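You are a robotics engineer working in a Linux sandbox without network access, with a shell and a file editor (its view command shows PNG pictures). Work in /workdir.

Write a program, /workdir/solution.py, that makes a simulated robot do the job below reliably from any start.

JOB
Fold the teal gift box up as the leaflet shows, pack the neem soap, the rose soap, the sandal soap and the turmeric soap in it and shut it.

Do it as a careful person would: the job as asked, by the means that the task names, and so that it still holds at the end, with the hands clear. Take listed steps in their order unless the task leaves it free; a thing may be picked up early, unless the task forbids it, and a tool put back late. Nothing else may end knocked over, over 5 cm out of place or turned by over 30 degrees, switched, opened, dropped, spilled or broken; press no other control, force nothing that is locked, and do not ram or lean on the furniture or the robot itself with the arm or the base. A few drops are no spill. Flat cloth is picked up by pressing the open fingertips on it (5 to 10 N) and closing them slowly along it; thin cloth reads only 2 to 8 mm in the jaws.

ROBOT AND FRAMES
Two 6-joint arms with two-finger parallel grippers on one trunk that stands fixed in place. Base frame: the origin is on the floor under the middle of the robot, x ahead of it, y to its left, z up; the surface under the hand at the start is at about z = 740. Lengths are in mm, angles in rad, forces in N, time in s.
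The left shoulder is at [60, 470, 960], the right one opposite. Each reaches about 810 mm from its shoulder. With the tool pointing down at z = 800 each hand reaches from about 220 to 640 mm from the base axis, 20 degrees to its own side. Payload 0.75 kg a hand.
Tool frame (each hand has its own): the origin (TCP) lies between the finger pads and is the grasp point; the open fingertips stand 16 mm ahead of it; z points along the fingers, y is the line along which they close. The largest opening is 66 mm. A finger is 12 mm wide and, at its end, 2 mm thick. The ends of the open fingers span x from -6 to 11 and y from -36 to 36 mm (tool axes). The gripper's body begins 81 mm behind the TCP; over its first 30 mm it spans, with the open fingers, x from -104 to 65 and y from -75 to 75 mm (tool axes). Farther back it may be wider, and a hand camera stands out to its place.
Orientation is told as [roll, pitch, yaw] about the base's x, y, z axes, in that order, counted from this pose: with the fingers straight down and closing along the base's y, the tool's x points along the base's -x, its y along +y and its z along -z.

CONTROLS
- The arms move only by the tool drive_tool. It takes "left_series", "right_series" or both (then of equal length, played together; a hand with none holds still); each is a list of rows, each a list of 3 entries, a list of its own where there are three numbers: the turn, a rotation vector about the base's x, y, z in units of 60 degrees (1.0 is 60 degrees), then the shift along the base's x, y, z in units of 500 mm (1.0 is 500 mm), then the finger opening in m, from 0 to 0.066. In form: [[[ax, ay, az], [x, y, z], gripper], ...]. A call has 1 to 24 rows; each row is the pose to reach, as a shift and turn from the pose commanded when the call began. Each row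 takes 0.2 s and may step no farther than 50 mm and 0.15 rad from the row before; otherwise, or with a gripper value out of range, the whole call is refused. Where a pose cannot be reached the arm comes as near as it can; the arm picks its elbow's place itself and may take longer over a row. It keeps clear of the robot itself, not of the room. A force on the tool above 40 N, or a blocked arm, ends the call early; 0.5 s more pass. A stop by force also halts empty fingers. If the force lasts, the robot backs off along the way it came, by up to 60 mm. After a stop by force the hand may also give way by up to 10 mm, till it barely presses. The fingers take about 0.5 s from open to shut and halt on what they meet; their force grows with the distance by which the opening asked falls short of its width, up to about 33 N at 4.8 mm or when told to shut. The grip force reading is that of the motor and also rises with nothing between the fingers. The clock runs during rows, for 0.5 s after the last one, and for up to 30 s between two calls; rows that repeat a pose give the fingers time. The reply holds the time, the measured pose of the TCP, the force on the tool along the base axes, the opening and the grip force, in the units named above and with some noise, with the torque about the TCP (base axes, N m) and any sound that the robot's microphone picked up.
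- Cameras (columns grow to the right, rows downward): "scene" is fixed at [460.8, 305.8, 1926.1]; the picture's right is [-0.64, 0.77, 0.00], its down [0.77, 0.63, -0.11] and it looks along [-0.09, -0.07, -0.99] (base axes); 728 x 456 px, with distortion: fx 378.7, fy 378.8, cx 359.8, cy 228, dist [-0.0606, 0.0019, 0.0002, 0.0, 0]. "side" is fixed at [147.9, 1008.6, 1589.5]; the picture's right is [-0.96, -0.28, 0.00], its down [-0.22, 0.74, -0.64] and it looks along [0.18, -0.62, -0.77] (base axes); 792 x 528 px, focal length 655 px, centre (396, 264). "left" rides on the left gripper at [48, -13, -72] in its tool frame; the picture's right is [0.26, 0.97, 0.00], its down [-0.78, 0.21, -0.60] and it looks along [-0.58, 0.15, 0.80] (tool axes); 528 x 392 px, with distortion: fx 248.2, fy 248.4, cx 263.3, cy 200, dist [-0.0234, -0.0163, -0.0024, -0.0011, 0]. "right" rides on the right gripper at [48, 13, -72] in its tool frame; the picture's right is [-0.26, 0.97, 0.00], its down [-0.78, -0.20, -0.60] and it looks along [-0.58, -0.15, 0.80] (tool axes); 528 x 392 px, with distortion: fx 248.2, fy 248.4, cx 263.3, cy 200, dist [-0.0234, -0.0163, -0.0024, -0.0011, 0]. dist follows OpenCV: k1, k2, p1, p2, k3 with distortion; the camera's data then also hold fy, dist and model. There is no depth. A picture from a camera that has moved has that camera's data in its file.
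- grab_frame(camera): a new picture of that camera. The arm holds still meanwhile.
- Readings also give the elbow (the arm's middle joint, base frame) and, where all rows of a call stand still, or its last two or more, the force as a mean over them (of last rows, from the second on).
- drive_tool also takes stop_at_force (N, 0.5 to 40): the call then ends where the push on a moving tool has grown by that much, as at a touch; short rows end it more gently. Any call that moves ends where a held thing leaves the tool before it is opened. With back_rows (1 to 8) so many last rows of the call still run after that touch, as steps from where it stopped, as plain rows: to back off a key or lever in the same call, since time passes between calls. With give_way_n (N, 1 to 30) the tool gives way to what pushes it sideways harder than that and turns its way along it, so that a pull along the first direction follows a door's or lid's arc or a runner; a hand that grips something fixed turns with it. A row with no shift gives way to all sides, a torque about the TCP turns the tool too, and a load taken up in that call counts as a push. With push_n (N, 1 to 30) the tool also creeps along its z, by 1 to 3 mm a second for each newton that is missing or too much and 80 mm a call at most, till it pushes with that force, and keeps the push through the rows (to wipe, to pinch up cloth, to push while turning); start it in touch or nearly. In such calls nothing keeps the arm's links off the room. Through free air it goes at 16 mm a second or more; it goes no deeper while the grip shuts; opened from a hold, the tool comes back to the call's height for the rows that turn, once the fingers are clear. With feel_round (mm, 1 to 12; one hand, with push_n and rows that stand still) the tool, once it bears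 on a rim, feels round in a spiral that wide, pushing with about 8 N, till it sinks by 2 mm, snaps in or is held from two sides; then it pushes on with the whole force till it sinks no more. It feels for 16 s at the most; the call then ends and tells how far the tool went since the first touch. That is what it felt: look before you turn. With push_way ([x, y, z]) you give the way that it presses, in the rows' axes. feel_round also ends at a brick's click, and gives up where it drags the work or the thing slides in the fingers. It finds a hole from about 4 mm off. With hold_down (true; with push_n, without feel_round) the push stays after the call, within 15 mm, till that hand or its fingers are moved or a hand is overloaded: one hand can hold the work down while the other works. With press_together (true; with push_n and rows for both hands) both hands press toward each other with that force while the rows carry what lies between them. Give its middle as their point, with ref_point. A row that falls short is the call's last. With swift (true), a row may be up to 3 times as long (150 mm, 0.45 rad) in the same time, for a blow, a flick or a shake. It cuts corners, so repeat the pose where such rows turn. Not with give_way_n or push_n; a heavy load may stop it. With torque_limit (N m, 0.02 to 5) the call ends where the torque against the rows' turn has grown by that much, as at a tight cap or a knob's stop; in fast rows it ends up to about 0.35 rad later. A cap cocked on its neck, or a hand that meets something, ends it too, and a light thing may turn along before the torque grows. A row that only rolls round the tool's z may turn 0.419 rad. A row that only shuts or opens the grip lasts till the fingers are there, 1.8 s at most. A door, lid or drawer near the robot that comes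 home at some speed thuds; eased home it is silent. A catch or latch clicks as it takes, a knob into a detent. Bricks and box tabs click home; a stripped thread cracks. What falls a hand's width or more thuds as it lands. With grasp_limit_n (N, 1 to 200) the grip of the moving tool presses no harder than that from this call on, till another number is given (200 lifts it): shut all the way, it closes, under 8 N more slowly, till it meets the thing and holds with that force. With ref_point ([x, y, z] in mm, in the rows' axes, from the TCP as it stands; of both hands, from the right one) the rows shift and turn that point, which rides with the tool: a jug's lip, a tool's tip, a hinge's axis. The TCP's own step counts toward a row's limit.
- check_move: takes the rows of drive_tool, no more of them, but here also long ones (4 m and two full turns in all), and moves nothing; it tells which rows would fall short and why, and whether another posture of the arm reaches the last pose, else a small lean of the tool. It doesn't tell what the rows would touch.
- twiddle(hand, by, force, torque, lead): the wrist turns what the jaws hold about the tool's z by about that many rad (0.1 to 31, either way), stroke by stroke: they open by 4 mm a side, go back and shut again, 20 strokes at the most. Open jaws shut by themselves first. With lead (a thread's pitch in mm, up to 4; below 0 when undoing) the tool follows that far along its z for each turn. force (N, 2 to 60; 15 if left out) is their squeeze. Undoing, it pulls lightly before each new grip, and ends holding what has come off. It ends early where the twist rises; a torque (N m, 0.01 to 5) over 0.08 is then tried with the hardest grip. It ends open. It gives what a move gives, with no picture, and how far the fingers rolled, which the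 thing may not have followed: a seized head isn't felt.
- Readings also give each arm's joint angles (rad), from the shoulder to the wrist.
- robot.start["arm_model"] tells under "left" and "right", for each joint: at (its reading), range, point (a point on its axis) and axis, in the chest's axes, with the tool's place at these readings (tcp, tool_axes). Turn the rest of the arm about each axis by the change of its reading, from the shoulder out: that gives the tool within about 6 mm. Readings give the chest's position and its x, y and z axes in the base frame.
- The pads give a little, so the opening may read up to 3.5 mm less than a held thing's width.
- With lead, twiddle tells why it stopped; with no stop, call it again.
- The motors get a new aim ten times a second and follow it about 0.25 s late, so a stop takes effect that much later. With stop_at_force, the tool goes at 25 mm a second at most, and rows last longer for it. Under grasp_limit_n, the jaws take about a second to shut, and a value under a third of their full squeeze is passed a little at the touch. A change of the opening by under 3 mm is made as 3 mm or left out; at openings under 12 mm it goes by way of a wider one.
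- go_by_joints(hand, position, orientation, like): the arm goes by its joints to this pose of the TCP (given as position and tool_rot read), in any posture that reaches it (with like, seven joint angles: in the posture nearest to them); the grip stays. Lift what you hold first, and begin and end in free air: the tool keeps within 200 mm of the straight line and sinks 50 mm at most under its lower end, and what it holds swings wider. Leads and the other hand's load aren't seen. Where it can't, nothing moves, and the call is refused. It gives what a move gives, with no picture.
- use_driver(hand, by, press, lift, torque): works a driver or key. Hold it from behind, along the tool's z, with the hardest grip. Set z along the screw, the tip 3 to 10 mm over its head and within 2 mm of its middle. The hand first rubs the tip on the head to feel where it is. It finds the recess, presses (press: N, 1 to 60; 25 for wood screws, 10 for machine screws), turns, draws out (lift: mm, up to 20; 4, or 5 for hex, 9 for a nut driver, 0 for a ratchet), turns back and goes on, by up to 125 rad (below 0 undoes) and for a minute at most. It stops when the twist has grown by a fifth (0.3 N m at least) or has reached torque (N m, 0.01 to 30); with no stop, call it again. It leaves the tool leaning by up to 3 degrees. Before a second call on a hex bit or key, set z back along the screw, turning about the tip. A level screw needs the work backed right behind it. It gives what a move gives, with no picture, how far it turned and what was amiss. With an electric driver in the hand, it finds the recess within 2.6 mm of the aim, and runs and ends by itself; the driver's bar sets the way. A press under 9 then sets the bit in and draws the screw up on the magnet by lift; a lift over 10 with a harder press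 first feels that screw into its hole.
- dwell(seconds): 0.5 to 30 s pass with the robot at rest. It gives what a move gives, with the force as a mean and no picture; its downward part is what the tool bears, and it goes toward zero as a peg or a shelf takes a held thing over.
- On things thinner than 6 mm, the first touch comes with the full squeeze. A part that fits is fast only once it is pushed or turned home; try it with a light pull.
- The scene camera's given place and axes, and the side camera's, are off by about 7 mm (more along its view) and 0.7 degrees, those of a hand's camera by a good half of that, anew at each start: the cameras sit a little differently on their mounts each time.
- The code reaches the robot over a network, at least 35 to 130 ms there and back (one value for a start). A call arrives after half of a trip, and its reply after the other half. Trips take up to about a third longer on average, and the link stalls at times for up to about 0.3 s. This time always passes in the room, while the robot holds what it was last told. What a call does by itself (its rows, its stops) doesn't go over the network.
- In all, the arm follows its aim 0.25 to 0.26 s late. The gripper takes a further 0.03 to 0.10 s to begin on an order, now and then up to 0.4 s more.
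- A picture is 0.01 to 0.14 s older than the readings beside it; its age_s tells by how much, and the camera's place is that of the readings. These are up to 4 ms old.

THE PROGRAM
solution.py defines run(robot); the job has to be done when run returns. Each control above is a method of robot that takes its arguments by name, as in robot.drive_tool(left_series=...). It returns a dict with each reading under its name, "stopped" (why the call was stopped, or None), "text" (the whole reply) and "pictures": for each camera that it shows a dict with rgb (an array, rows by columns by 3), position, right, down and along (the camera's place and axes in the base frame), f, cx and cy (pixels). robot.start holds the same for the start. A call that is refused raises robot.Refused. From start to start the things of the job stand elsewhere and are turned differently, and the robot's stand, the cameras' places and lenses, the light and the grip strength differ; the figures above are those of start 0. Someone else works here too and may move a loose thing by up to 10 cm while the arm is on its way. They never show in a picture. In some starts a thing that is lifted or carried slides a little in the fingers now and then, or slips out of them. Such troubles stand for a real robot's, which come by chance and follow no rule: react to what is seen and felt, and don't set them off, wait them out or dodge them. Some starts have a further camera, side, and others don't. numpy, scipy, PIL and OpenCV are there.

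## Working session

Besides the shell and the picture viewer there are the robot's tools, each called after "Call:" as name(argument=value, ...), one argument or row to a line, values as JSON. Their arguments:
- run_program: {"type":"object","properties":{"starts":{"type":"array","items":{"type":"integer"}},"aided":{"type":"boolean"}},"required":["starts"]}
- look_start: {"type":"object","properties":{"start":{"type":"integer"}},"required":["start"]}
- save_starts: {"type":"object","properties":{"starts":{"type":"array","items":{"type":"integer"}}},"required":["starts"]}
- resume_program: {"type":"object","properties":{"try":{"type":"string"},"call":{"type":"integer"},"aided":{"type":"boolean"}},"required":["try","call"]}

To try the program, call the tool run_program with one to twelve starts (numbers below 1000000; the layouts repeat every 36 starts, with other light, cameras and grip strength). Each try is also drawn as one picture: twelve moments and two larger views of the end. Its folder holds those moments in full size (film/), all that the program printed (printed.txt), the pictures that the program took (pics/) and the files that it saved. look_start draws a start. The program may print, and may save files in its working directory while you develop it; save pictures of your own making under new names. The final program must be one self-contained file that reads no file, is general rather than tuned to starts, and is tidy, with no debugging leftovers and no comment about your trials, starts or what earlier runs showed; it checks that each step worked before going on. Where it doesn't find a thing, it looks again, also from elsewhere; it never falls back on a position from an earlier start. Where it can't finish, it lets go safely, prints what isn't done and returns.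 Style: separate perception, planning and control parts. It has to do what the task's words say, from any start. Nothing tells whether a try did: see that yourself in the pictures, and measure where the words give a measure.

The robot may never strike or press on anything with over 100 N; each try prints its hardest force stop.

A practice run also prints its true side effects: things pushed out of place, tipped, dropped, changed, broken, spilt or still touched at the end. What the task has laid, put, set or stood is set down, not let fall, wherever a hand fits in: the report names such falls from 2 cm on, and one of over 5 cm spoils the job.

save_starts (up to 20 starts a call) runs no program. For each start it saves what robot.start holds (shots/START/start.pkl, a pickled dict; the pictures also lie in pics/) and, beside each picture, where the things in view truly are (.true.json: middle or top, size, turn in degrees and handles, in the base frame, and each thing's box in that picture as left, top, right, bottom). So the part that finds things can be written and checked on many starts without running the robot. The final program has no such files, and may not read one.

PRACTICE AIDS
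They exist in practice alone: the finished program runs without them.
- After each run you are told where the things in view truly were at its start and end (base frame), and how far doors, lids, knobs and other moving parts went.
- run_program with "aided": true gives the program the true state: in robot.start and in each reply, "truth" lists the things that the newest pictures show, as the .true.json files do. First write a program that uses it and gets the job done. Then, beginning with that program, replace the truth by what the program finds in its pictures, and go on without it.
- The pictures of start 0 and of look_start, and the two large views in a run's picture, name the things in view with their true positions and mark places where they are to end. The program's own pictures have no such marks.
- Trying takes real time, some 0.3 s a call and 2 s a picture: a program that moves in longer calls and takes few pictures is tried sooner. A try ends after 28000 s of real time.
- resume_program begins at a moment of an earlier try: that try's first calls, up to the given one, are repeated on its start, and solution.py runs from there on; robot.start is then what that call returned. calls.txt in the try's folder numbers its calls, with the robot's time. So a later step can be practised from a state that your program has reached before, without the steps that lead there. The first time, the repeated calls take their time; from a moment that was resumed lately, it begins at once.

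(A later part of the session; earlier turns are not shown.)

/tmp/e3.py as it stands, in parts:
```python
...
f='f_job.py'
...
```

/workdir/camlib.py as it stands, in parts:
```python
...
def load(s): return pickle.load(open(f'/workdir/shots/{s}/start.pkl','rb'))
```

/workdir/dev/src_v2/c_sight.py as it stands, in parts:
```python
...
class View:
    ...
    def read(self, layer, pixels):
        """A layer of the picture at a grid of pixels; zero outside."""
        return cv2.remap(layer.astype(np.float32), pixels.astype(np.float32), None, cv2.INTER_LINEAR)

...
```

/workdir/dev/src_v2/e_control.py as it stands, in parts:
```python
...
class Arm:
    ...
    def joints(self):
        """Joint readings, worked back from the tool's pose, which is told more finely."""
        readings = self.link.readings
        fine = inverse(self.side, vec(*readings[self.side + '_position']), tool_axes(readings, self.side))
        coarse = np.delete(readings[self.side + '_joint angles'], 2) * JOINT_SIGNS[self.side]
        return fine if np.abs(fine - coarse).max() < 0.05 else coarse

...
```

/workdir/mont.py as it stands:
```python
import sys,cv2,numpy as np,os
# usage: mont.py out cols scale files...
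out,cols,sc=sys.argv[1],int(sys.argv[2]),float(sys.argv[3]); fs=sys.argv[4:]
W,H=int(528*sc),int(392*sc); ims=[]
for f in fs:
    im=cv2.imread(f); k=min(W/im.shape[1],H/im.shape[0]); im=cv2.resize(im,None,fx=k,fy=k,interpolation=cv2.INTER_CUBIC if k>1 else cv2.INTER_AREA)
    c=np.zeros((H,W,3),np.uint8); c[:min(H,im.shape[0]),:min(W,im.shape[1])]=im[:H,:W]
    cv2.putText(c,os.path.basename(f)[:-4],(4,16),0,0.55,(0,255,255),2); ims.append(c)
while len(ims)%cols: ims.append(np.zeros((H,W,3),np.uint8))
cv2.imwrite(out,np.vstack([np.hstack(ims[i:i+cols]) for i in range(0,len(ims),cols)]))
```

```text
truly, parts that move: teal gift box back wall turns from 90 (shut) to 0 (open) degrees: -0 at the start, -1.5 to 90.5 on the way, 88.1 at the end; teal gift box front wall turns from 90 (shut) to 0 (open) degrees: -0 at the start, -3.4 to 90.6 on the way, 89.4 at the end; teal gift box left side turns from 90 (shut) to 0 (open) degrees: 0 at the start, 0 to 145.4 on the way, 89.8 at the end; teal gift box wall top turns from 90 (shut) to 0 (open) degrees: -0 at the start, -0.1 to 107 on the way, 92.1 at the end; teal gift box left back ear turns from 90 (shut) to 0 (open) degrees: 0 at the start, -25.6 to 152.4 on the way, 89.5 at the end; teal gift box right side turns from 90 (shut) to 0 (open) degrees: 0 at the start, 0 to 141.5 on the way, 89.9 at the end; teal gift box left front ear turns from 90 (shut) to 0 (open) degrees: -0 at the start, -25.7 to 151.4 on the way, 89.6 at the end; teal gift box inner wall turns from 90 (shut) to 0 (open) degrees: -0 at the start, -3.1 to 109.7 on the way, 87.1 at the end
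The box is folded, packed and shut.

start 1026: the program ran to its end; ended at 1507 s after 749 calls; force stops 0; side effects: none; picture: runs/109_start1026/film.png
truly, at the start (base frame, mm): teal gift box middle [291.0, 197.0, 741.0], turned -88.0 degrees; neem soap middle [332.0, -126.0, 754.0], turned 47.0 degrees; teal gift box inside top [293.0, 197.0, 743.0], turned -88.0 degrees; rose soap middle [390.0, -187.0, 754.0], turned 42.0 degrees; sandal soap middle [407.0, -54.0, 754.0], turned 40.0 degrees; turmeric soap middle [465.0, -115.0, 754.0], turned 46.0 degrees; teal gift box back wall middle [382.0, 200.0, 741.0], turned to -0.0 degrees (shut 90.0, open 0.0); teal gift box right back ear middle [386.0, 74.0, 741.0], turned to 0.0 degrees (shut 90.0, open 0.0); teal gift box lid middle [468.0, 203.0, 741.0], turned to -0.0 degrees (shut 90.0, open 0.0); teal gift box right lid wing middle [474.0, 88.0, 741.0], turned to 0.0 degrees (shut 90.0, open 0.0); teal gift box right side middle [295.0, 71.0, 741.0], turned to 0.0 degrees (shut 90.0, open 0.0); teal gift box lid flap middle [549.0, 205.0, 741.0], turned to 0.0 degrees (shut 90.0, open 0.0); teal gift box left back ear middle [377.0, 325.0, 741.0], turned to 0.0 degrees (shut 90.0, open 0.0); teal gift box left lid wing middle [467.0, 318.0, 741.0], turned to 0.0 degrees (shut 90.0, open 0.0); teal gift box front wall middle [201.0, 194.0, 741.0], turned to -0.0 degrees (shut 90.0, open 0.0); teal gift box left side middle [287.0, 323.0, 741.0], turned to 0.0 degrees (shut 90.0, open 0.0)
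truly, at the end (base frame, mm): teal gift box middle [354.0, 117.0, 741.0], turned 3.0 degrees; neem soap middle [312.0, 98.0, 753.0], turned 3.0 degrees; teal gift box inside top [354.0, 119.0, 743.0], turned 3.0 degrees; rose soap middle [391.0, 99.0, 753.0], turned -178.0 degrees; sandal soap middle [311.0, 151.0, 753.0], turned 4.0 degrees; turmeric soap middle [394.0, 153.0, 753.0], turned -178.0 degrees; guest soap tray middle [387.0, -124.0, 747.0], turned -46.0 degrees; teal gift box left back ear middle [277.0, 177.0, 765.0], turned to 89.5 degrees (shut 90.0, open 0.0); teal gift box back wall middle [351.0, 184.0, 766.0], turned to 87.8 degrees (shut 90.0, open 0.0); teal gift box lid middle [354.0, 124.0, 789.0], turned to 92.3 degrees (shut 90.0, open 0.0); teal gift box right back ear middle [426.0, 184.0, 765.0], turned to 89.4 degrees (shut 90.0, open 0.0); box leaflet middle [520.0, 615.0, 873.0], turned -90.0 degrees; teal gift box left lid wing middle [257.0, 116.0, 772.0], turned to 87.9 degrees (shut 90.0, open 0.0); teal gift box left side middle [253.0, 112.0, 766.0], turned to 90.6 degrees (shut 90.0, open 0.0)
truly, parts that move: teal gift box back wall turns from 90 (shut) to 0 (open) degrees: -0 at the start, -1.9 to 90.5 on the way, 87.8 at the end; teal gift box right back ear turns from 90 (shut) to 0 (open) degrees: 0 at the start, -24.5 to 147.4 on the way, 89.4 at the end; teal gift box lid turns from 90 (shut) to 0 (open) degrees: -0 at the start, -0.1 to 92.3 on the way, 92.3 at the end; teal gift box right lid wing turns from 90 (shut) to 0 (open) degrees: 0 at the start, 0 to 154.9 on the way, 90.9 at the end; teal gift box right side turns from 90 (shut) to 0 (open) degrees: 0 at the start, 0 to 145 on the way, 90 at the end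; teal gift box lid flap turns from 90 (shut) to 0 (open) degrees: 0 at the start, 0 to 131.4 on the way, 87.4 at the end; teal gift box left back ear turns from 90 (shut) to 0 (open) degrees: 0 at the start, -25.6 to 151.5 on the way, 89.5 at the end; teal gift box left lid wing turns from 90 (shut) to 0 (open) degrees: 0 at the start, 0 to 107.5 on the way, 87.9 at the end
The box is folded, packed and shut.

start 1027: the program ran to its end; ended at 1658 s after 814 calls; force stops 1, the hardest at 40 N; side effects: none; picture: runs/109_start1027/film.png
truly, at the start (base frame, mm): teal gift box middle [275.0, 112.0, 741.0], turned -120.0 degrees; neem soap middle [422.0, -205.0, 754.0], turned -65.0 degrees; teal gift box inside top [276.0, 111.0, 743.0], turned -120.0 degrees; rose soap middle [344.0, -236.0, 754.0], turned -70.0 degrees; sandal soap middle [461.0, -301.0, 754.0], turned -72.0 degrees; turmeric soap middle [383.0, -332.0, 754.0], turned -66.0 degrees; teal gift box right back ear middle [290.0, -42.0, 741.0], turned to 0.0 degrees (shut 90.0, open 0.0); teal gift box right side middle [212.0, 3.0, 741.0], turned to 0.0 degrees (shut 90.0, open 0.0); teal gift box back wall middle [353.0, 66.0, 741.0], turned to -0.0 degrees (shut 90.0, open 0.0); teal gift box right lid wing middle [372.0, -78.0, 741.0], turned to 0.0 degrees (shut 90.0, open 0.0); teal gift box lid middle [427.0, 23.0, 741.0], turned to -0.0 degrees (shut 90.0, open 0.0); teal gift box front wall middle [197.0, 158.0, 741.0], turned to -0.0 degrees (shut 90.0, open 0.0); guest soap tray middle [403.0, -268.0, 747.0], turned -158.0 degrees; teal gift box wall top middle [173.0, 172.0, 741.0], turned to -0.0 degrees (shut 90.0, open 0.0); teal gift box left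 back ear middle [416.0, 175.0, 741.0], turned to 0.0 degrees (shut 90.0, open 0.0); teal gift box lid flap middle [497.0, -18.0, 741.0], turned to 0.0 degrees (shut 90.0, open 0.0)
truly, at the end (base frame, mm): teal gift box middle [362.0, -54.0, 741.0], turned 4.0 degrees; neem soap middle [322.0, -75.0, 753.0], turned 3.0 degrees; teal gift box inside top [361.0, -53.0, 743.0], turned 4.0 degrees; rose soap middle [402.0, -68.0, 753.0], turned 5.0 degrees; sandal soap middle [318.0, -24.0, 753.0], turned 4.0 degrees; turmeric soap middle [397.0, -17.0, 753.0], turned -176.0 degrees; guest soap tray middle [402.0, -268.0, 747.0], turned -158.0 degrees; teal gift box wall top middle [365.0, -118.0, 789.0], turned to 91.5 degrees (shut 90.0, open 0.0); teal gift box front wall middle [366.0, -121.0, 766.0], turned to 89.4 degrees (shut 90.0, open 0.0); teal gift box lid flap middle [365.0, -111.0, 770.0], turned to 90.3 degrees (shut 90.0, open 0.0); teal gift box inner wall middle [365.0, -114.0, 766.0], turned to 87.7 degrees (shut 90.0, open 0.0); teal gift box left front ear middle [293.0, -122.0, 765.0], turned to 89.6 degrees (shut 90.0, open 0.0); teal gift box right lid wing middle [457.0, -46.0, 772.0], turned to 93.3 degrees (shut 90.0, open 0.0); teal gift box lid middle [361.0, -50.0, 789.0], turned to 89.9 degrees (shut 90.0, open 0.0); teal gift box right side middle [462.0, -48.0, 766.0], turned to 91.3 degrees (shut 90.0, open 0.0); box leaflet middle [526.0, 576.0, 873.0], turned -92.0 degrees
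truly, parts that move: teal gift box right back ear turns from 90 (shut) to 0 (open) degrees: 0 at the start, -25.1 to 149.9 on the way, 89.8 at the end; teal gift box right side turns from 90 (shut) to 0 (open) degrees: 0 at the start, 0 to 145.1 on the way, 91.3 at the end; teal gift box back wall turns from 90 (shut) to 0 (open) degrees: -0 at the start, -1.4 to 90.5 on the way, 90.3 at the end; teal gift box right lid wing turns from 90 (shut) to 0 (open) degrees: 0 at the start, 0 to 156.5 on the way, 93.3 at the end; teal gift box lid turns from 90 (shut) to 0 (open) degrees: -0 at the start, -0.1 to 89.9 on the way, 89.9 at the end; teal gift box front wall turns from 90 (shut) to 0 (open) degrees: -0 at the start, -7.3 to 90.6 on the way, 89.4 at the end; teal gift box wall top turns from 90 (shut) to 0 (open) degrees: -0 at the start, -0.1 to 108.7 on the way, 91.5 at the end; teal gift box left back ear turns from 90 (shut) to 0 (open) degrees: 0 at the start, -25.8 to 150.9 on the way, 89.8 at the end
The box is folded, packed and shut.

start 1028: the program ran to its end; ended at 1508 s after 742 calls; force stops 1, the hardest at 40 N; side effects: none; picture: runs/109_start1028/film.png
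truly, at the start (base frame, mm): teal gift box middle [309.0, 156.0, 741.0], turned -83.0 degrees; neem soap middle [359.0, -136.0, 754.0], turned -44.0 degrees; teal gift box inside top [311.0, 156.0, 743.0], turned -83.0 degrees; rose soap middle [298.0, -194.0, 754.0], turned -49.0 degrees; sandal soap middle [430.0, -213.0, 754.0], turned -51.0 degrees; turmeric soap middle [369.0, -270.0, 754.0], turned -45.0 degrees; guest soap tray middle [364.0, -203.0, 747.0], turned -137.0 degrees; teal gift box right side middle [326.0, 31.0, 741.0], turned to 0.0 degrees (shut 90.0, open 0.0); teal gift box right back ear middle [415.0, 43.0, 741.0], turned to 0.0 degrees (shut 90.0, open 0.0); teal gift box back wall middle [400.0, 167.0, 741.0], turned to -0.0 degrees (shut 90.0, open 0.0); teal gift box right front ear middle [234.0, 19.0, 741.0], turned to -0.0 degrees (shut 90.0, open 0.0); teal gift box front wall middle [219.0, 144.0, 741.0], turned to -0.0 degrees (shut 90.0, open 0.0); teal gift box wall top middle [192.0, 140.0, 741.0], turned to -0.0 degrees (shut 90.0, open 0.0); teal gift box right lid wing middle [502.0, 65.0, 741.0], turned to 0.0 degrees (shut 90.0, open 0.0); teal gift box lid middle [484.0, 178.0, 741.0], turned to -0.0 degrees (shut 90.0, open 0.0); teal gift box inner wall middle [166.0, 137.0, 741.0], turned to -0.0 degrees (shut 90.0, open 0.0)
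truly, at the end (base frame, mm): teal gift box middle [352.0, 46.0, 741.0], turned 3.0 degrees; neem soap middle [309.0, 29.0, 753.0], turned 3.0 degrees; teal gift box inside top [352.0, 48.0, 743.0], turned 3.0 degrees; rose soap middle [395.0, 29.0, 753.0], turned -176.0 degrees; sandal soap middle [308.0, 83.0, 753.0], turned 3.0 degrees; turmeric soap middle [397.0, 83.0, 753.0], turned -172.0 degrees; guest soap tray middle [358.0, -215.0, 747.0], turned -138.0 degrees; box leaflet middle [520.0, 615.0, 873.0], turned -90.0 degrees; teal gift box wall top middle [355.0, -17.0, 789.0], turned to 91.5 degrees (shut 90.0, open 0.0); teal gift box right front ear middle [427.0, -14.0, 766.0], turned to 89.6 degrees (shut 90.0, open 0.0); teal gift box left back ear middle [274.0, 106.0, 765.0], turned to 89.6 degrees (shut 90.0, open 0.0); teal gift box front wall middle [355.0, -21.0, 766.0], turned to 89.4 degrees (shut 90.0, open 0.0); teal gift box back wall middle [349.0, 113.0, 766.0], turned to 89.7 degrees (shut 90.0, open 0.0); teal gift box inner wall middle [355.0, -14.0, 766.0], turned to 87.6 degrees (shut 90.0, open 0.0); teal gift box lid flap middle [355.0, -10.0, 770.0], turned to 89.7 degrees (shut 90.0, open 0.0); teal gift box right back ear middle [423.0, 113.0, 766.0], turned to 89.6 degrees (shut 90.0, open 0.0)
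truly, parts that move: teal gift box right side turns from 90 (shut) to 0 (open) degrees: 0 at the start, 0 to 146.1 on the way, 89.8 at the end; teal gift box right back ear turns from 90 (shut) to 0 (open) degrees: 0 at the start, -27.7 to 150.4 on the way, 89.6 at the end; teal gift box back wall turns from 90 (shut) to 0 (open) degrees: -0 at the start, -0.5 to 90.5 on the way, 89.7 at the end; teal gift box right front ear turns from 90 (shut) to 0 (open) degrees: -0 at the start, -27.7 to 146.3 on the way, 89.6 at the end; teal gift box front wall turns from 90 (shut) to 0 (open) degrees: -0 at the start, -3.8 to 90.7 on the way, 89.4 at the end; teal gift box wall top turns from 90 (shut) to 0 (open) degrees: -0 at the start, -0.1 to 103.6 on the way, 91.5 at the end; teal gift box right lid wing turns from 90 (shut) to 0 (open) degrees: 0 at the start, 0 to 152.3 on the way, 90.4 at the end; teal gift box lid turns from 90 (shut) to 0 (open) degrees: -0 at the start, -0.1 to 90.4 on the way, 90.4 at the end
The box is folded, packed and shut.

start 1029: the program ran to its end; ended at 1640 s after 806 calls; force stops 1, the hardest at 40 N; side effects: none; picture: runs/109_start1029/film.png
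truly, at the start (base frame, mm): teal gift box middle [366.0, 106.0, 741.0], turned -83.0 degrees; neem soap middle [398.0, -183.0, 754.0], turned -22.0 degrees; teal gift box inside top [368.0, 106.0, 743.0], turned -83.0 degrees; rose soap middle [363.0, -259.0, 754.0], turned -27.0 degrees; sandal soap middle [492.0, -227.0, 754.0], turned -29.0 degrees; turmeric soap middle [457.0, -303.0, 754.0], turned -23.0 degrees; teal gift box right side middle [380.0, -19.0, 741.0], turned to 0.0 degrees (shut 90.0, open 0.0); teal gift box right front ear middle [288.0, -30.0, 741.0], turned to -0.0 degrees (shut 90.0, open 0.0); teal gift box front wall middle [276.0, 95.0, 741.0], turned to -0.0 degrees (shut 90.0, open 0.0); teal gift box wall top middle [249.0, 92.0, 741.0], turned to -0.0 degrees (shut 90.0, open 0.0); teal gift box right back ear middle [470.0, -9.0, 741.0], turned to 0.0 degrees (shut 90.0, open 0.0); teal gift box back wall middle [456.0, 116.0, 741.0], turned to -0.0 degrees (shut 90.0, open 0.0); teal gift box inner wall middle [222.0, 89.0, 741.0], turned to -0.0 degrees (shut 90.0, open 0.0); teal gift box left side middle [352.0, 230.0, 741.0], turned to 0.0 degrees (shut 90.0, open 0.0); teal gift box right lid wing middle [557.0, 12.0, 741.0], turned to 0.0 degrees (shut 90.0, open 0.0); guest soap tray middle [427.0, -243.0, 747.0], turned -115.0 degrees
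truly, at the end (base frame, mm): teal gift box middle [345.0, -7.0, 741.0], turned -20.0 degrees; neem soap middle [300.0, -5.0, 753.0], turned -22.0 degrees; teal gift box inside top [346.0, -5.0, 743.0], turned -20.0 degrees; rose soap middle [377.0, -33.0, 753.0], turned 160.0 degrees; sandal soap middle [317.0, 43.0, 753.0], turned 160.0 degrees; turmeric soap middle [396.0, 16.0, 753.0], turned 161.0 degrees; guest soap tray middle [429.0, -250.0, 747.0], turned -115.0 degrees; teal gift box right front ear middle [392.0, -91.0, 766.0], turned to 89.6 degrees (shut 90.0, open 0.0); teal gift box wall top middle [324.0, -67.0, 789.0], turned to 93.7 degrees (shut 90.0, open 0.0); teal gift box right side middle [441.0, -41.0, 766.0], turned to 89.8 degrees (shut 90.0, open 0.0); teal gift box right lid wing middle [437.0, -37.0, 771.0], turned to 90.4 degrees (shut 90.0, open 0.0); teal gift box front wall middle [323.0, -70.0, 766.0], turned to 89.4 degrees (shut 90.0, open 0.0); teal gift box lid flap middle [326.0, -60.0, 769.0], turned to 89.3 degrees (shut 90.0, open 0.0); teal gift box inner wall middle [325.0, -63.0, 765.0], turned to 85.4 degrees (shut 90.0, open 0.0); teal gift box lid middle [347.0, -2.0, 789.0], turned to 90.8 degrees (shut 90.0, open 0.0); teal gift box left front ear middle [256.0, -42.0, 766.0], turned to 89.6 degrees (shut 90.0, open 0.0)
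truly, parts that move: teal gift box right side turns from 90 (shut) to 0 (open) degrees: 0 at the start, 0 to 145 on the way, 89.8 at the end; teal gift box right front ear turns from 90 (shut) to 0 (open) degrees: -0 at the start, -24.7 to 149.1 on the way, 89.6 at the end; teal gift box front wall turns from 90 (shut) to 0 (open) degrees: -0 at the start, -4.3 to 90.7 on the way, 89.4 at the end; teal gift box wall top turns from 90 (shut) to 0 (open) degrees: -0 at the start, -0.1 to 108.1 on the way, 93.7 at the end; teal gift box right back ear turns from 90 (shut) to 0 (open) degrees: 0 at the start, -24.7 to 150.3 on the way, 89.6 at the end; teal gift box back wall turns from 90 (shut) to 0 (open) degrees: -0 at the start, -1.8 to 90.5 on the way, 90.2 at the end; teal gift box inner wall turns from 90 (shut) to 0 (open) degrees: -0 at the start, -2.9 to 110.7 on the way, 85.4 at the end; teal gift box left side turns from 90 (shut) to 0 (open) degrees: 0 at the start, 0 to 145.3 on the way, 89.6 at the end
The box is folded, packed and shut.

start 1030: the program ran to its end; ended at 1598 s after 787 calls; force stops 0; side effects: none; picture: runs/109_start1030/film.png
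truly, at the start (base frame, mm): teal gift box middle [402.0, 149.0, 741.0], turned -81.0 degrees; neem soap middle [512.0, -225.0, 754.0], turned 121.0 degrees; teal gift box inside top [404.0, 149.0, 743.0], turned -81.0 degrees; rose soap middle [586.0, -185.0, 754.0], turned 116.0 degrees; sandal soap middle [463.0, -133.0, 754.0], turned 114.0 degrees; turmeric soap middle [536.0, -93.0, 754.0], turned 120.0 degrees; teal gift box front wall middle [313.0, 135.0, 741.0], turned to -0.0 degrees (shut 90.0, open 0.0); guest soap tray middle [524.0, -159.0, 747.0], turned 28.0 degrees; teal gift box wall top middle [286.0, 131.0, 741.0], turned to -0.0 degrees (shut 90.0, open 0.0); teal gift box inner wall middle [259.0, 127.0, 741.0], turned to -0.0 degrees (shut 90.0, open 0.0); teal gift box right front ear middle [330.0, 11.0, 741.0], turned to -0.0 degrees (shut 90.0, open 0.0); teal gift box right side middle [421.0, 25.0, 741.0], turned to 0.0 degrees (shut 90.0, open 0.0); teal gift box back wall middle [492.0, 163.0, 741.0], turned to -0.0 degrees (shut 90.0, open 0.0); teal gift box left front ear middle [292.0, 259.0, 741.0], turned to -0.0 degrees (shut 90.0, open 0.0); teal gift box left side middle [384.0, 273.0, 741.0], turned to 0.0 degrees (shut 90.0, open 0.0); teal gift box right back ear middle [510.0, 38.0, 741.0], turned to 0.0 degrees (shut 90.0, open 0.0)
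truly, at the end (base frame, mm): teal gift box middle [365.0, 20.0, 741.0], turned 3.0 degrees; neem soap middle [323.0, 2.0, 753.0], turned -178.0 degrees; teal gift box inside top [365.0, 21.0, 743.0], turned 3.0 degrees; rose soap middle [406.0, 4.0, 753.0], turned 2.0 degrees; sandal soap middle [316.0, 54.0, 753.0], turned 4.0 degrees; turmeric soap middle [402.0, 58.0, 753.0], turned 1.0 degrees; guest soap tray middle [528.0, -166.0, 747.0], turned 28.0 degrees; teal gift box wall top middle [368.0, -44.0, 789.0], turned to 92.1 degrees (shut 90.0, open 0.0); teal gift box right front ear middle [440.0, -40.0, 766.0], turned to 89.6 degrees (shut 90.0, open 0.0); teal gift box front wall middle [368.0, -47.0, 766.0], turned to 89.4 degrees (shut 90.0, open 0.0); teal gift box inner wall middle [368.0, -40.0, 766.0], turned to 87.6 degrees (shut 90.0, open 0.0); teal gift box lid flap middle [367.0, -37.0, 769.0], turned to 89.1 degrees (shut 90.0, open 0.0); teal gift box left front ear middle [296.0, -47.0, 766.0], turned to 89.6 degrees (shut 90.0, open 0.0); teal gift box left back ear middle [287.0, 79.0, 766.0], turned to 89.6 degrees (shut 90.0, open 0.0); teal gift box back wall middle [361.0, 86.0, 766.0], turned to 89.8 degrees (shut 90.0, open 0.0); teal gift box right lid wing middle [460.0, 27.0, 771.0], turned to 93.2 degrees (shut 90.0, open 0.0)
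truly, parts that move: teal gift box front wall turns from 90 (shut) to 0 (open) degrees: -0 at the start, -2.1 to 90.5 on the way, 89.4 at the end; teal gift box wall top turns from 90 (shut) to 0 (open) degrees: -0 at the start, -0.1 to 107.5 on the way, 92.1 at the end; teal gift box inner wall turns from 90 (shut) to 0 (open) degrees: -0 at the start, -2.8 to 110.1 on the way, 87.6 at the end; teal gift box right front ear turns from 90 (shut) to 0 (open) degrees: -0 at the start, -27.9 to 148.1 on the way, 89.6 at the end; teal gift box right side turns from 90 (shut) to 0 (open) degrees: 0 at the start, 0 to 146.7 on the way, 89.6 at the end; teal gift box back wall turns from 90 (shut) to 0 (open) degrees: -0 at the start, -2.7 to 90.5 on the way, 89.8 at the end; teal gift box left front ear turns from 90 (shut) to 0 (open) degrees: -0 at the start, -27.4 to 151.3 on the way, 89.6 at the end; teal gift box left side turns from 90 (shut) to 0 (open) degrees: 0 at the start, 0 to 145.9 on the way, 89.7 at the end
The box is folded, packed and shut.

start 1031: the program ran to its end; ended at 1526 s after 735 calls; force stops 0; side effects: none; picture: runs/109_start1031/film.png
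truly, at the start (base frame, mm): teal gift box middle [417.0, 279.0, 741.0], turned -90.0 degrees; neem soap middle [566.0, -66.0, 754.0], turned -131.0 degrees; teal gift box inside top [418.0, 279.0, 743.0], turned -90.0 degrees; rose soap middle [506.0, -8.0, 754.0], turned -136.0 degrees; sandal soap middle [494.0, -141.0, 754.0], turned -138.0 degrees; turmeric soap middle [433.0, -82.0, 754.0], turned -132.0 degrees; guest soap tray middle [500.0, -74.0, 747.0], turned 136.0 degrees; teal gift box right front ear middle [324.0, 154.0, 741.0], turned to -0.0 degrees (shut 90.0, open 0.0); teal gift box right side middle [416.0, 153.0, 741.0], turned to 0.0 degrees (shut 90.0, open 0.0); teal gift box inner wall middle [272.0, 279.0, 741.0], turned to -0.0 degrees (shut 90.0, open 0.0); teal gift box wall top middle [298.0, 279.0, 741.0], turned to -0.0 degrees (shut 90.0, open 0.0); teal gift box front wall middle [326.0, 279.0, 741.0], turned to -0.0 degrees (shut 90.0, open 0.0); teal gift box right back ear middle [506.0, 153.0, 741.0], turned to 0.0 degrees (shut 90.0, open 0.0); teal gift box left front ear middle [325.0, 405.0, 741.0], turned to -0.0 degrees (shut 90.0, open 0.0); teal gift box back wall middle [507.0, 279.0, 741.0], turned to -0.0 degrees (shut 90.0, open 0.0); teal gift box right lid wing middle [595.0, 163.0, 741.0], turned to 0.0 degrees (shut 90.0, open 0.0)
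truly, at the end (base frame, mm): teal gift box middle [416.0, 171.0, 741.0], turned -21.0 degrees; neem soap middle [367.0, 171.0, 753.0], turned 160.0 degrees; teal gift box inside top [416.0, 173.0, 743.0], turned -21.0 degrees; rose soap middle [442.0, 142.0, 753.0], turned -22.0 degrees; sandal soap middle [384.0, 224.0, 753.0], turned -21.0 degrees; turmeric soap middle [464.0, 194.0, 753.0], turned -21.0 degrees; teal gift box left back ear middle [368.0, 257.0, 766.0], turned to 89.5 degrees (shut 90.0, open 0.0); teal gift box left lid wing middle [326.0, 210.0, 769.0], turned to 87.8 degrees (shut 90.0, open 0.0); teal gift box left side middle [321.0, 207.0, 766.0], turned to 89.7 degrees (shut 90.0, open 0.0); guest soap tray middle [501.0, -80.0, 747.0], turned 135.0 degrees; teal gift box back wall middle [439.0, 234.0, 766.0], turned to 88.3 degrees (shut 90.0, open 0.0); teal gift box lid middle [418.0, 177.0, 787.0], turned to 94.0 degrees (shut 90.0, open 0.0); teal gift box left front ear middle [325.0, 138.0, 766.0], turned to 89.6 degrees (shut 90.0, open 0.0); teal gift box wall top middle [393.0, 112.0, 789.0], turned to 94.0 degrees (shut 90.0, open 0.0); teal gift box lid flap middle [396.0, 119.0, 765.0], turned to 85.7 degrees (shut 90.0, open 0.0)
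truly, parts that move: teal gift box right front ear turns from 90 (shut) to 0 (open) degrees: -0 at the start, -24.9 to 148.5 on the way, 89.6 at the end; teal gift box right side turns from 90 (shut) to 0 (open) degrees: 0 at the start, 0 to 145.1 on the way, 90.1 at the end; teal gift box inner wall turns from 90 (shut) to 0 (open) degrees: -0 at the start, -3 to 109.6 on the way, 85.3 at the end; teal gift box wall top turns from 90 (shut) to 0 (open) degrees: -0 at the start, -0.1 to 110.7 on the way, 94 at the end; teal gift box front wall turns from 90 (shut) to 0 (open) degrees: -0 at the start, -0.8 to 90.6 on the way, 89.4 at the end; teal gift box right back ear turns from 90 (shut) to 0 (open) degrees: 0 at the start, -24.8 to 148.6 on the way, 89.5 at the end; teal gift box left front ear turns from 90 (shut) to 0 (open) degrees: -0 at the start, -23.6 to 151.3 on the way, 89.6 at the end; teal gift box back wall turns from 90 (shut) to 0 (open) degrees: -0 at the start, -0.5 to 90.5 on the way, 88.3 at the end
The box is folded, packed and shut.
```

```bash
cd /workdir; cmp solution.py dev/final_v2.py && echo same; ls runs/109_start1024 runs/109_start1024/film; ls runs/109_start1024/pics | tail -30; cat dev/pic.py; tail -5 runs/109_start1024/calls.txt
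```

```text
same
runs/109_start1024:
calls.txt
film
film.png
pics
printed.txt
solution.py

runs/109_start1024/film:
00_0s.png
01_370s.png
02_586s.png
03_823s.png
04_952s.png
05_1091s.png
06_1148s.png
07_1262s.png
08_1313s.png
09_1447s.png
10_1515s.png
11_1533s.png
737_scene.json
737_scene.png
744_scene.json
744_scene.png
745_left.json
745_left.png
746_right.json
746_right.png
750_scene.json
750_scene.png
758_scene.json
758_scene.png
759_left.json
759_left.png
760_right.json
760_right.png
768_scene.json
768_scene.png
769_left.json
769_left.png
770_right.json
770_right.png
772_scene.json
772_scene.png
779_scene.json
779_scene.png
780_left.json
780_left.png
781_right.json
781_right.png
import sys,glob,os,subprocess
# usage: pic.py RUN cols scale call call ... -> /tmp/m.png
run=sys.argv[1]
grabs=[int(l.split()[0]) for l in open(f'/workdir/runs/{run}/calls.txt') if 'grab_frame' in l]
fs=sorted([f for f in glob.glob(f'/workdir/runs/{run}/pics/*.png') if '/000_' not in f],key=lambda f:int(os.path.basename(f).split('_')[0]))
m=dict(zip(grabs[::-1],fs[::-1])) if len(fs)<len(grabs) and not os.environ.get('FRONT') else dict(zip(grabs,fs))
sel=[m[min(m,key=lambda k:abs(k-int(c)))] for c in sys.argv[4:]]; print(sel)
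subprocess.run(['python3','/workdir/mont.py','/tmp/m.png',sys.argv[2],sys.argv[3],*sel])
748 1529.3 s drive_tool
749 1532.5 s drive_tool
750 1532.5 s grab_frame
751 1532.7 s grab_frame
752 1532.8 s grab_frame
```

View /workdir/runs/109_start1024/film.png

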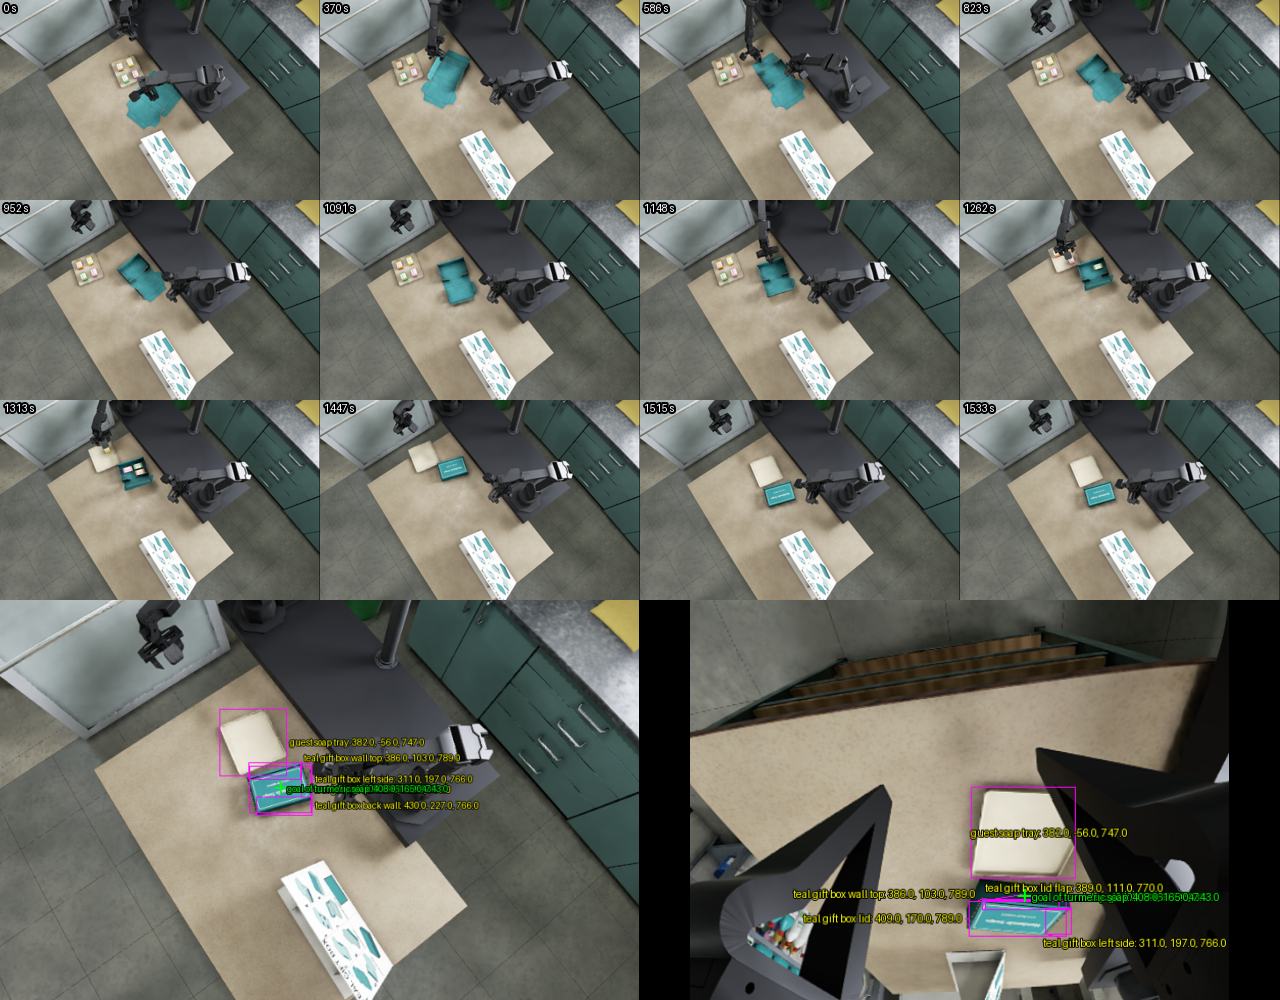

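```bash
cd /workdir; cat > dev/verify.py <<'E'
import sys,glob,os,json,cv2,numpy as np
# usage: verify.py RUNPREFIX -> /tmp/v.png : per try the packed open box (scene), and the end (scene, left, right)
def teal(im):
    h=cv2.cvtColor(im,cv2.COLOR_BGR2HSV); return ((h[...,0]>80)&(h[...,0]<102)&(h[...,1]>110)&(h[...,2]>25)).astype(np.uint8)
def px(f,p):
    j=json.load(open(f[:-4]+'.json')); d=np.array(p)-j['position']; z=d@j['along']
    x,y=d@j['right']/z,d@j['down']/z; k=1+(j.get('dist') or [0])[0]*(x*x+y*y)
    return j['cx']+j['f']*x*k,j['cy']+j['f']*y*k,j['f']/z
def crop(f,p,half,size=200):
    u,v,s=px(f,p); im=cv2.imread(f); z=size/(2*half*s)
    return cv2.warpAffine(im,np.float32([[z,0,size/2-z*u],[0,z,size/2-z*v]]),(size,size),flags=cv2.INTER_CUBIC)
def middle(f):
    im=cv2.imread(f); m=cv2.morphologyEx(teal(im),cv2.MORPH_CLOSE,np.ones((5,5))); best=(0,None)
    for x in range(280,480,10):
        for y in range(-120,260,10):
            u,v,s=px(f,(x,y,789)); r=int(75*s); n=m[max(0,int(v)-r):int(v)+r,max(0,int(u)-r):int(u)+r].sum()
            if n>best[0]: best=(n,(x,y,775))
    return best[1]
tiles=[]
for d in sorted(glob.glob(f'/workdir/runs/{sys.argv[1]}*')):
    fs=sorted(glob.glob(d+'/pics/*.png'),key=lambda f:int(os.path.basename(f).split('_')[0])); sc=[f for f in fs if 'scene' in f]
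    def soapy(f):
        c=crop(f,(360,-35,760),150); m=teal(c)
        n,l,st,_=cv2.connectedComponentsWithStats(cv2.morphologyEx(m,cv2.MORPH_CLOSE,np.ones((5,5))))
        if n<2: return 0
        hull=cv2.convexHull(np.argwhere(l==1+np.argmax(st[1:,4]))[:,::-1].astype(np.int32)); inside=cv2.erode(cv2.fillConvexPoly(np.zeros_like(m),hull,1),np.ones((13,13)))
        bright=cv2.morphologyEx(((c.min(2)>130)&(m==0)).astype(np.uint8),cv2.MORPH_OPEN,np.ones((7,7)))
        hsv=cv2.cvtColor(c,cv2.COLOR_BGR2HSV)
        return (inside*bright).sum()
    late=sc[-22:]; s=[soapy(f) for f in late]; f=[f for f,v in zip(late,s) if v>=0.9*max(s)][-1]
    p=middle(sc[-1]); row=[crop(f,(360,-35,760),150),crop(sc[-1],p,150)]+[crop([f for f in fs if k in f][-1],p,150) for k in('left','right')]
    t=np.hstack(row); cv2.putText(t,d[-4:],(3,16),0,0.55,(0,255,255),2); tiles.append(t)
tiles+=[np.zeros_like(tiles[0])]*(len(tiles)%2)
cv2.imwrite('/tmp/v.png',np.vstack([np.hstack(tiles[i:i+2]) for i in range(0,len(tiles),2)]))
E
python3 dev/verify.py 109_ && echo ok; cat runs/109_*/printed.txt | sort | uniq -c
```

```text
ok
     12 The box is folded, packed and shut.
```

View /tmp/v.png

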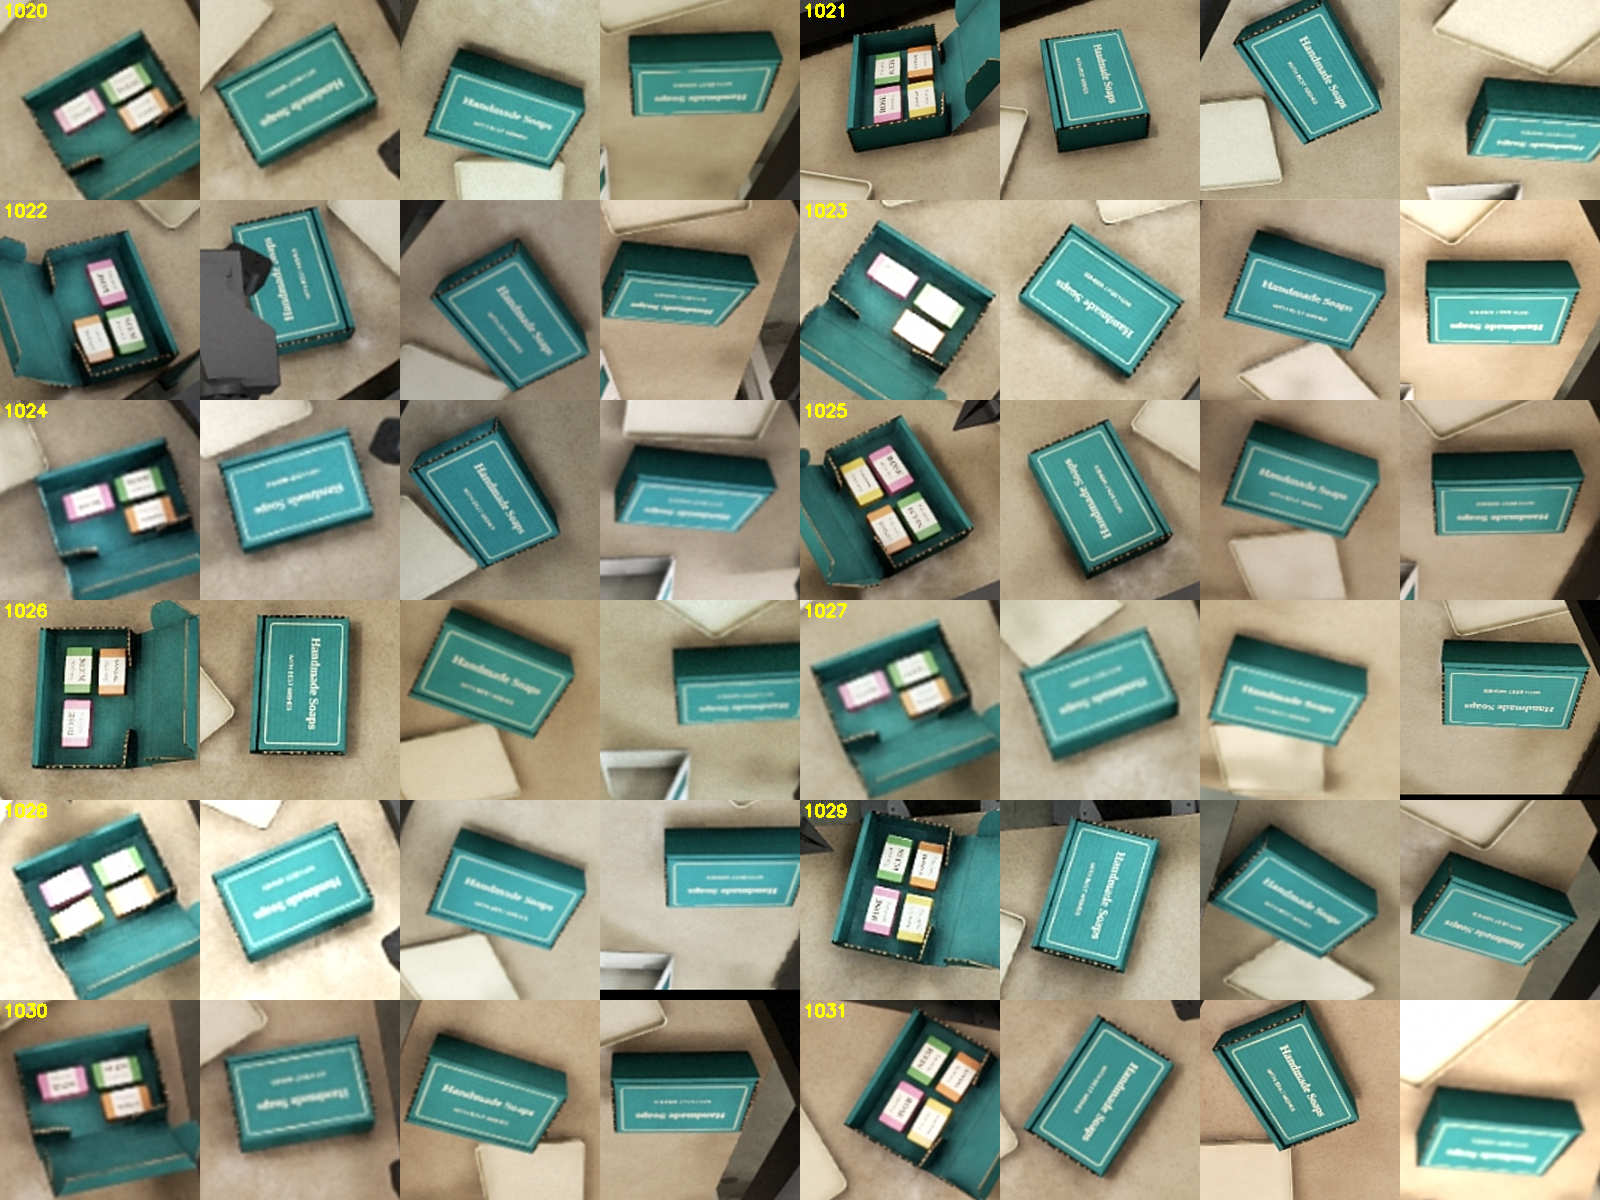

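```bash
cd /workdir; python3 - <<'E'
import sys; sys.argv=['x','none']
src=open('dev/verify.py').read().split("tiles=[]")[0]; exec(src)
fs=sorted(glob.glob('/workdir/runs/109_start1024/pics/*.png'),key=lambda f:int(os.path.basename(f).split('_')[0])); sc=[f for f in fs if 'scene' in f][-18:]
T=[]
for f in sc:
    t=crop(f,(390,-70,760),260,260); cv2.putText(t,os.path.basename(f)[:3],(3,16),0,0.55,(0,255,255),2); T.append(t)
cv2.imwrite('/tmp/m.png',np.vstack([np.hstack(T[i:i+6]) for i in range(0,18,6)]))
E
```

```text
(no output)
```

View /tmp/m.png

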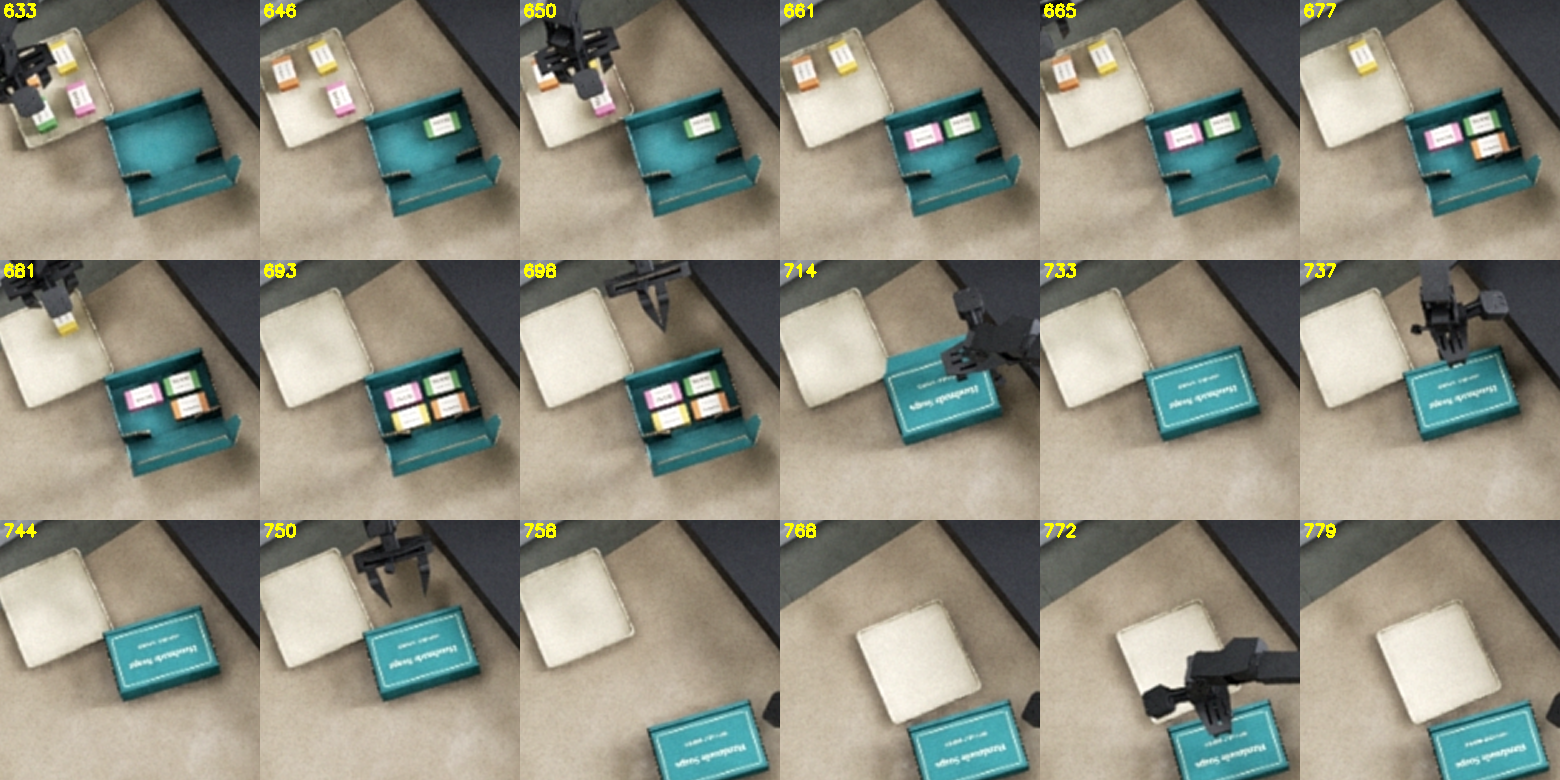

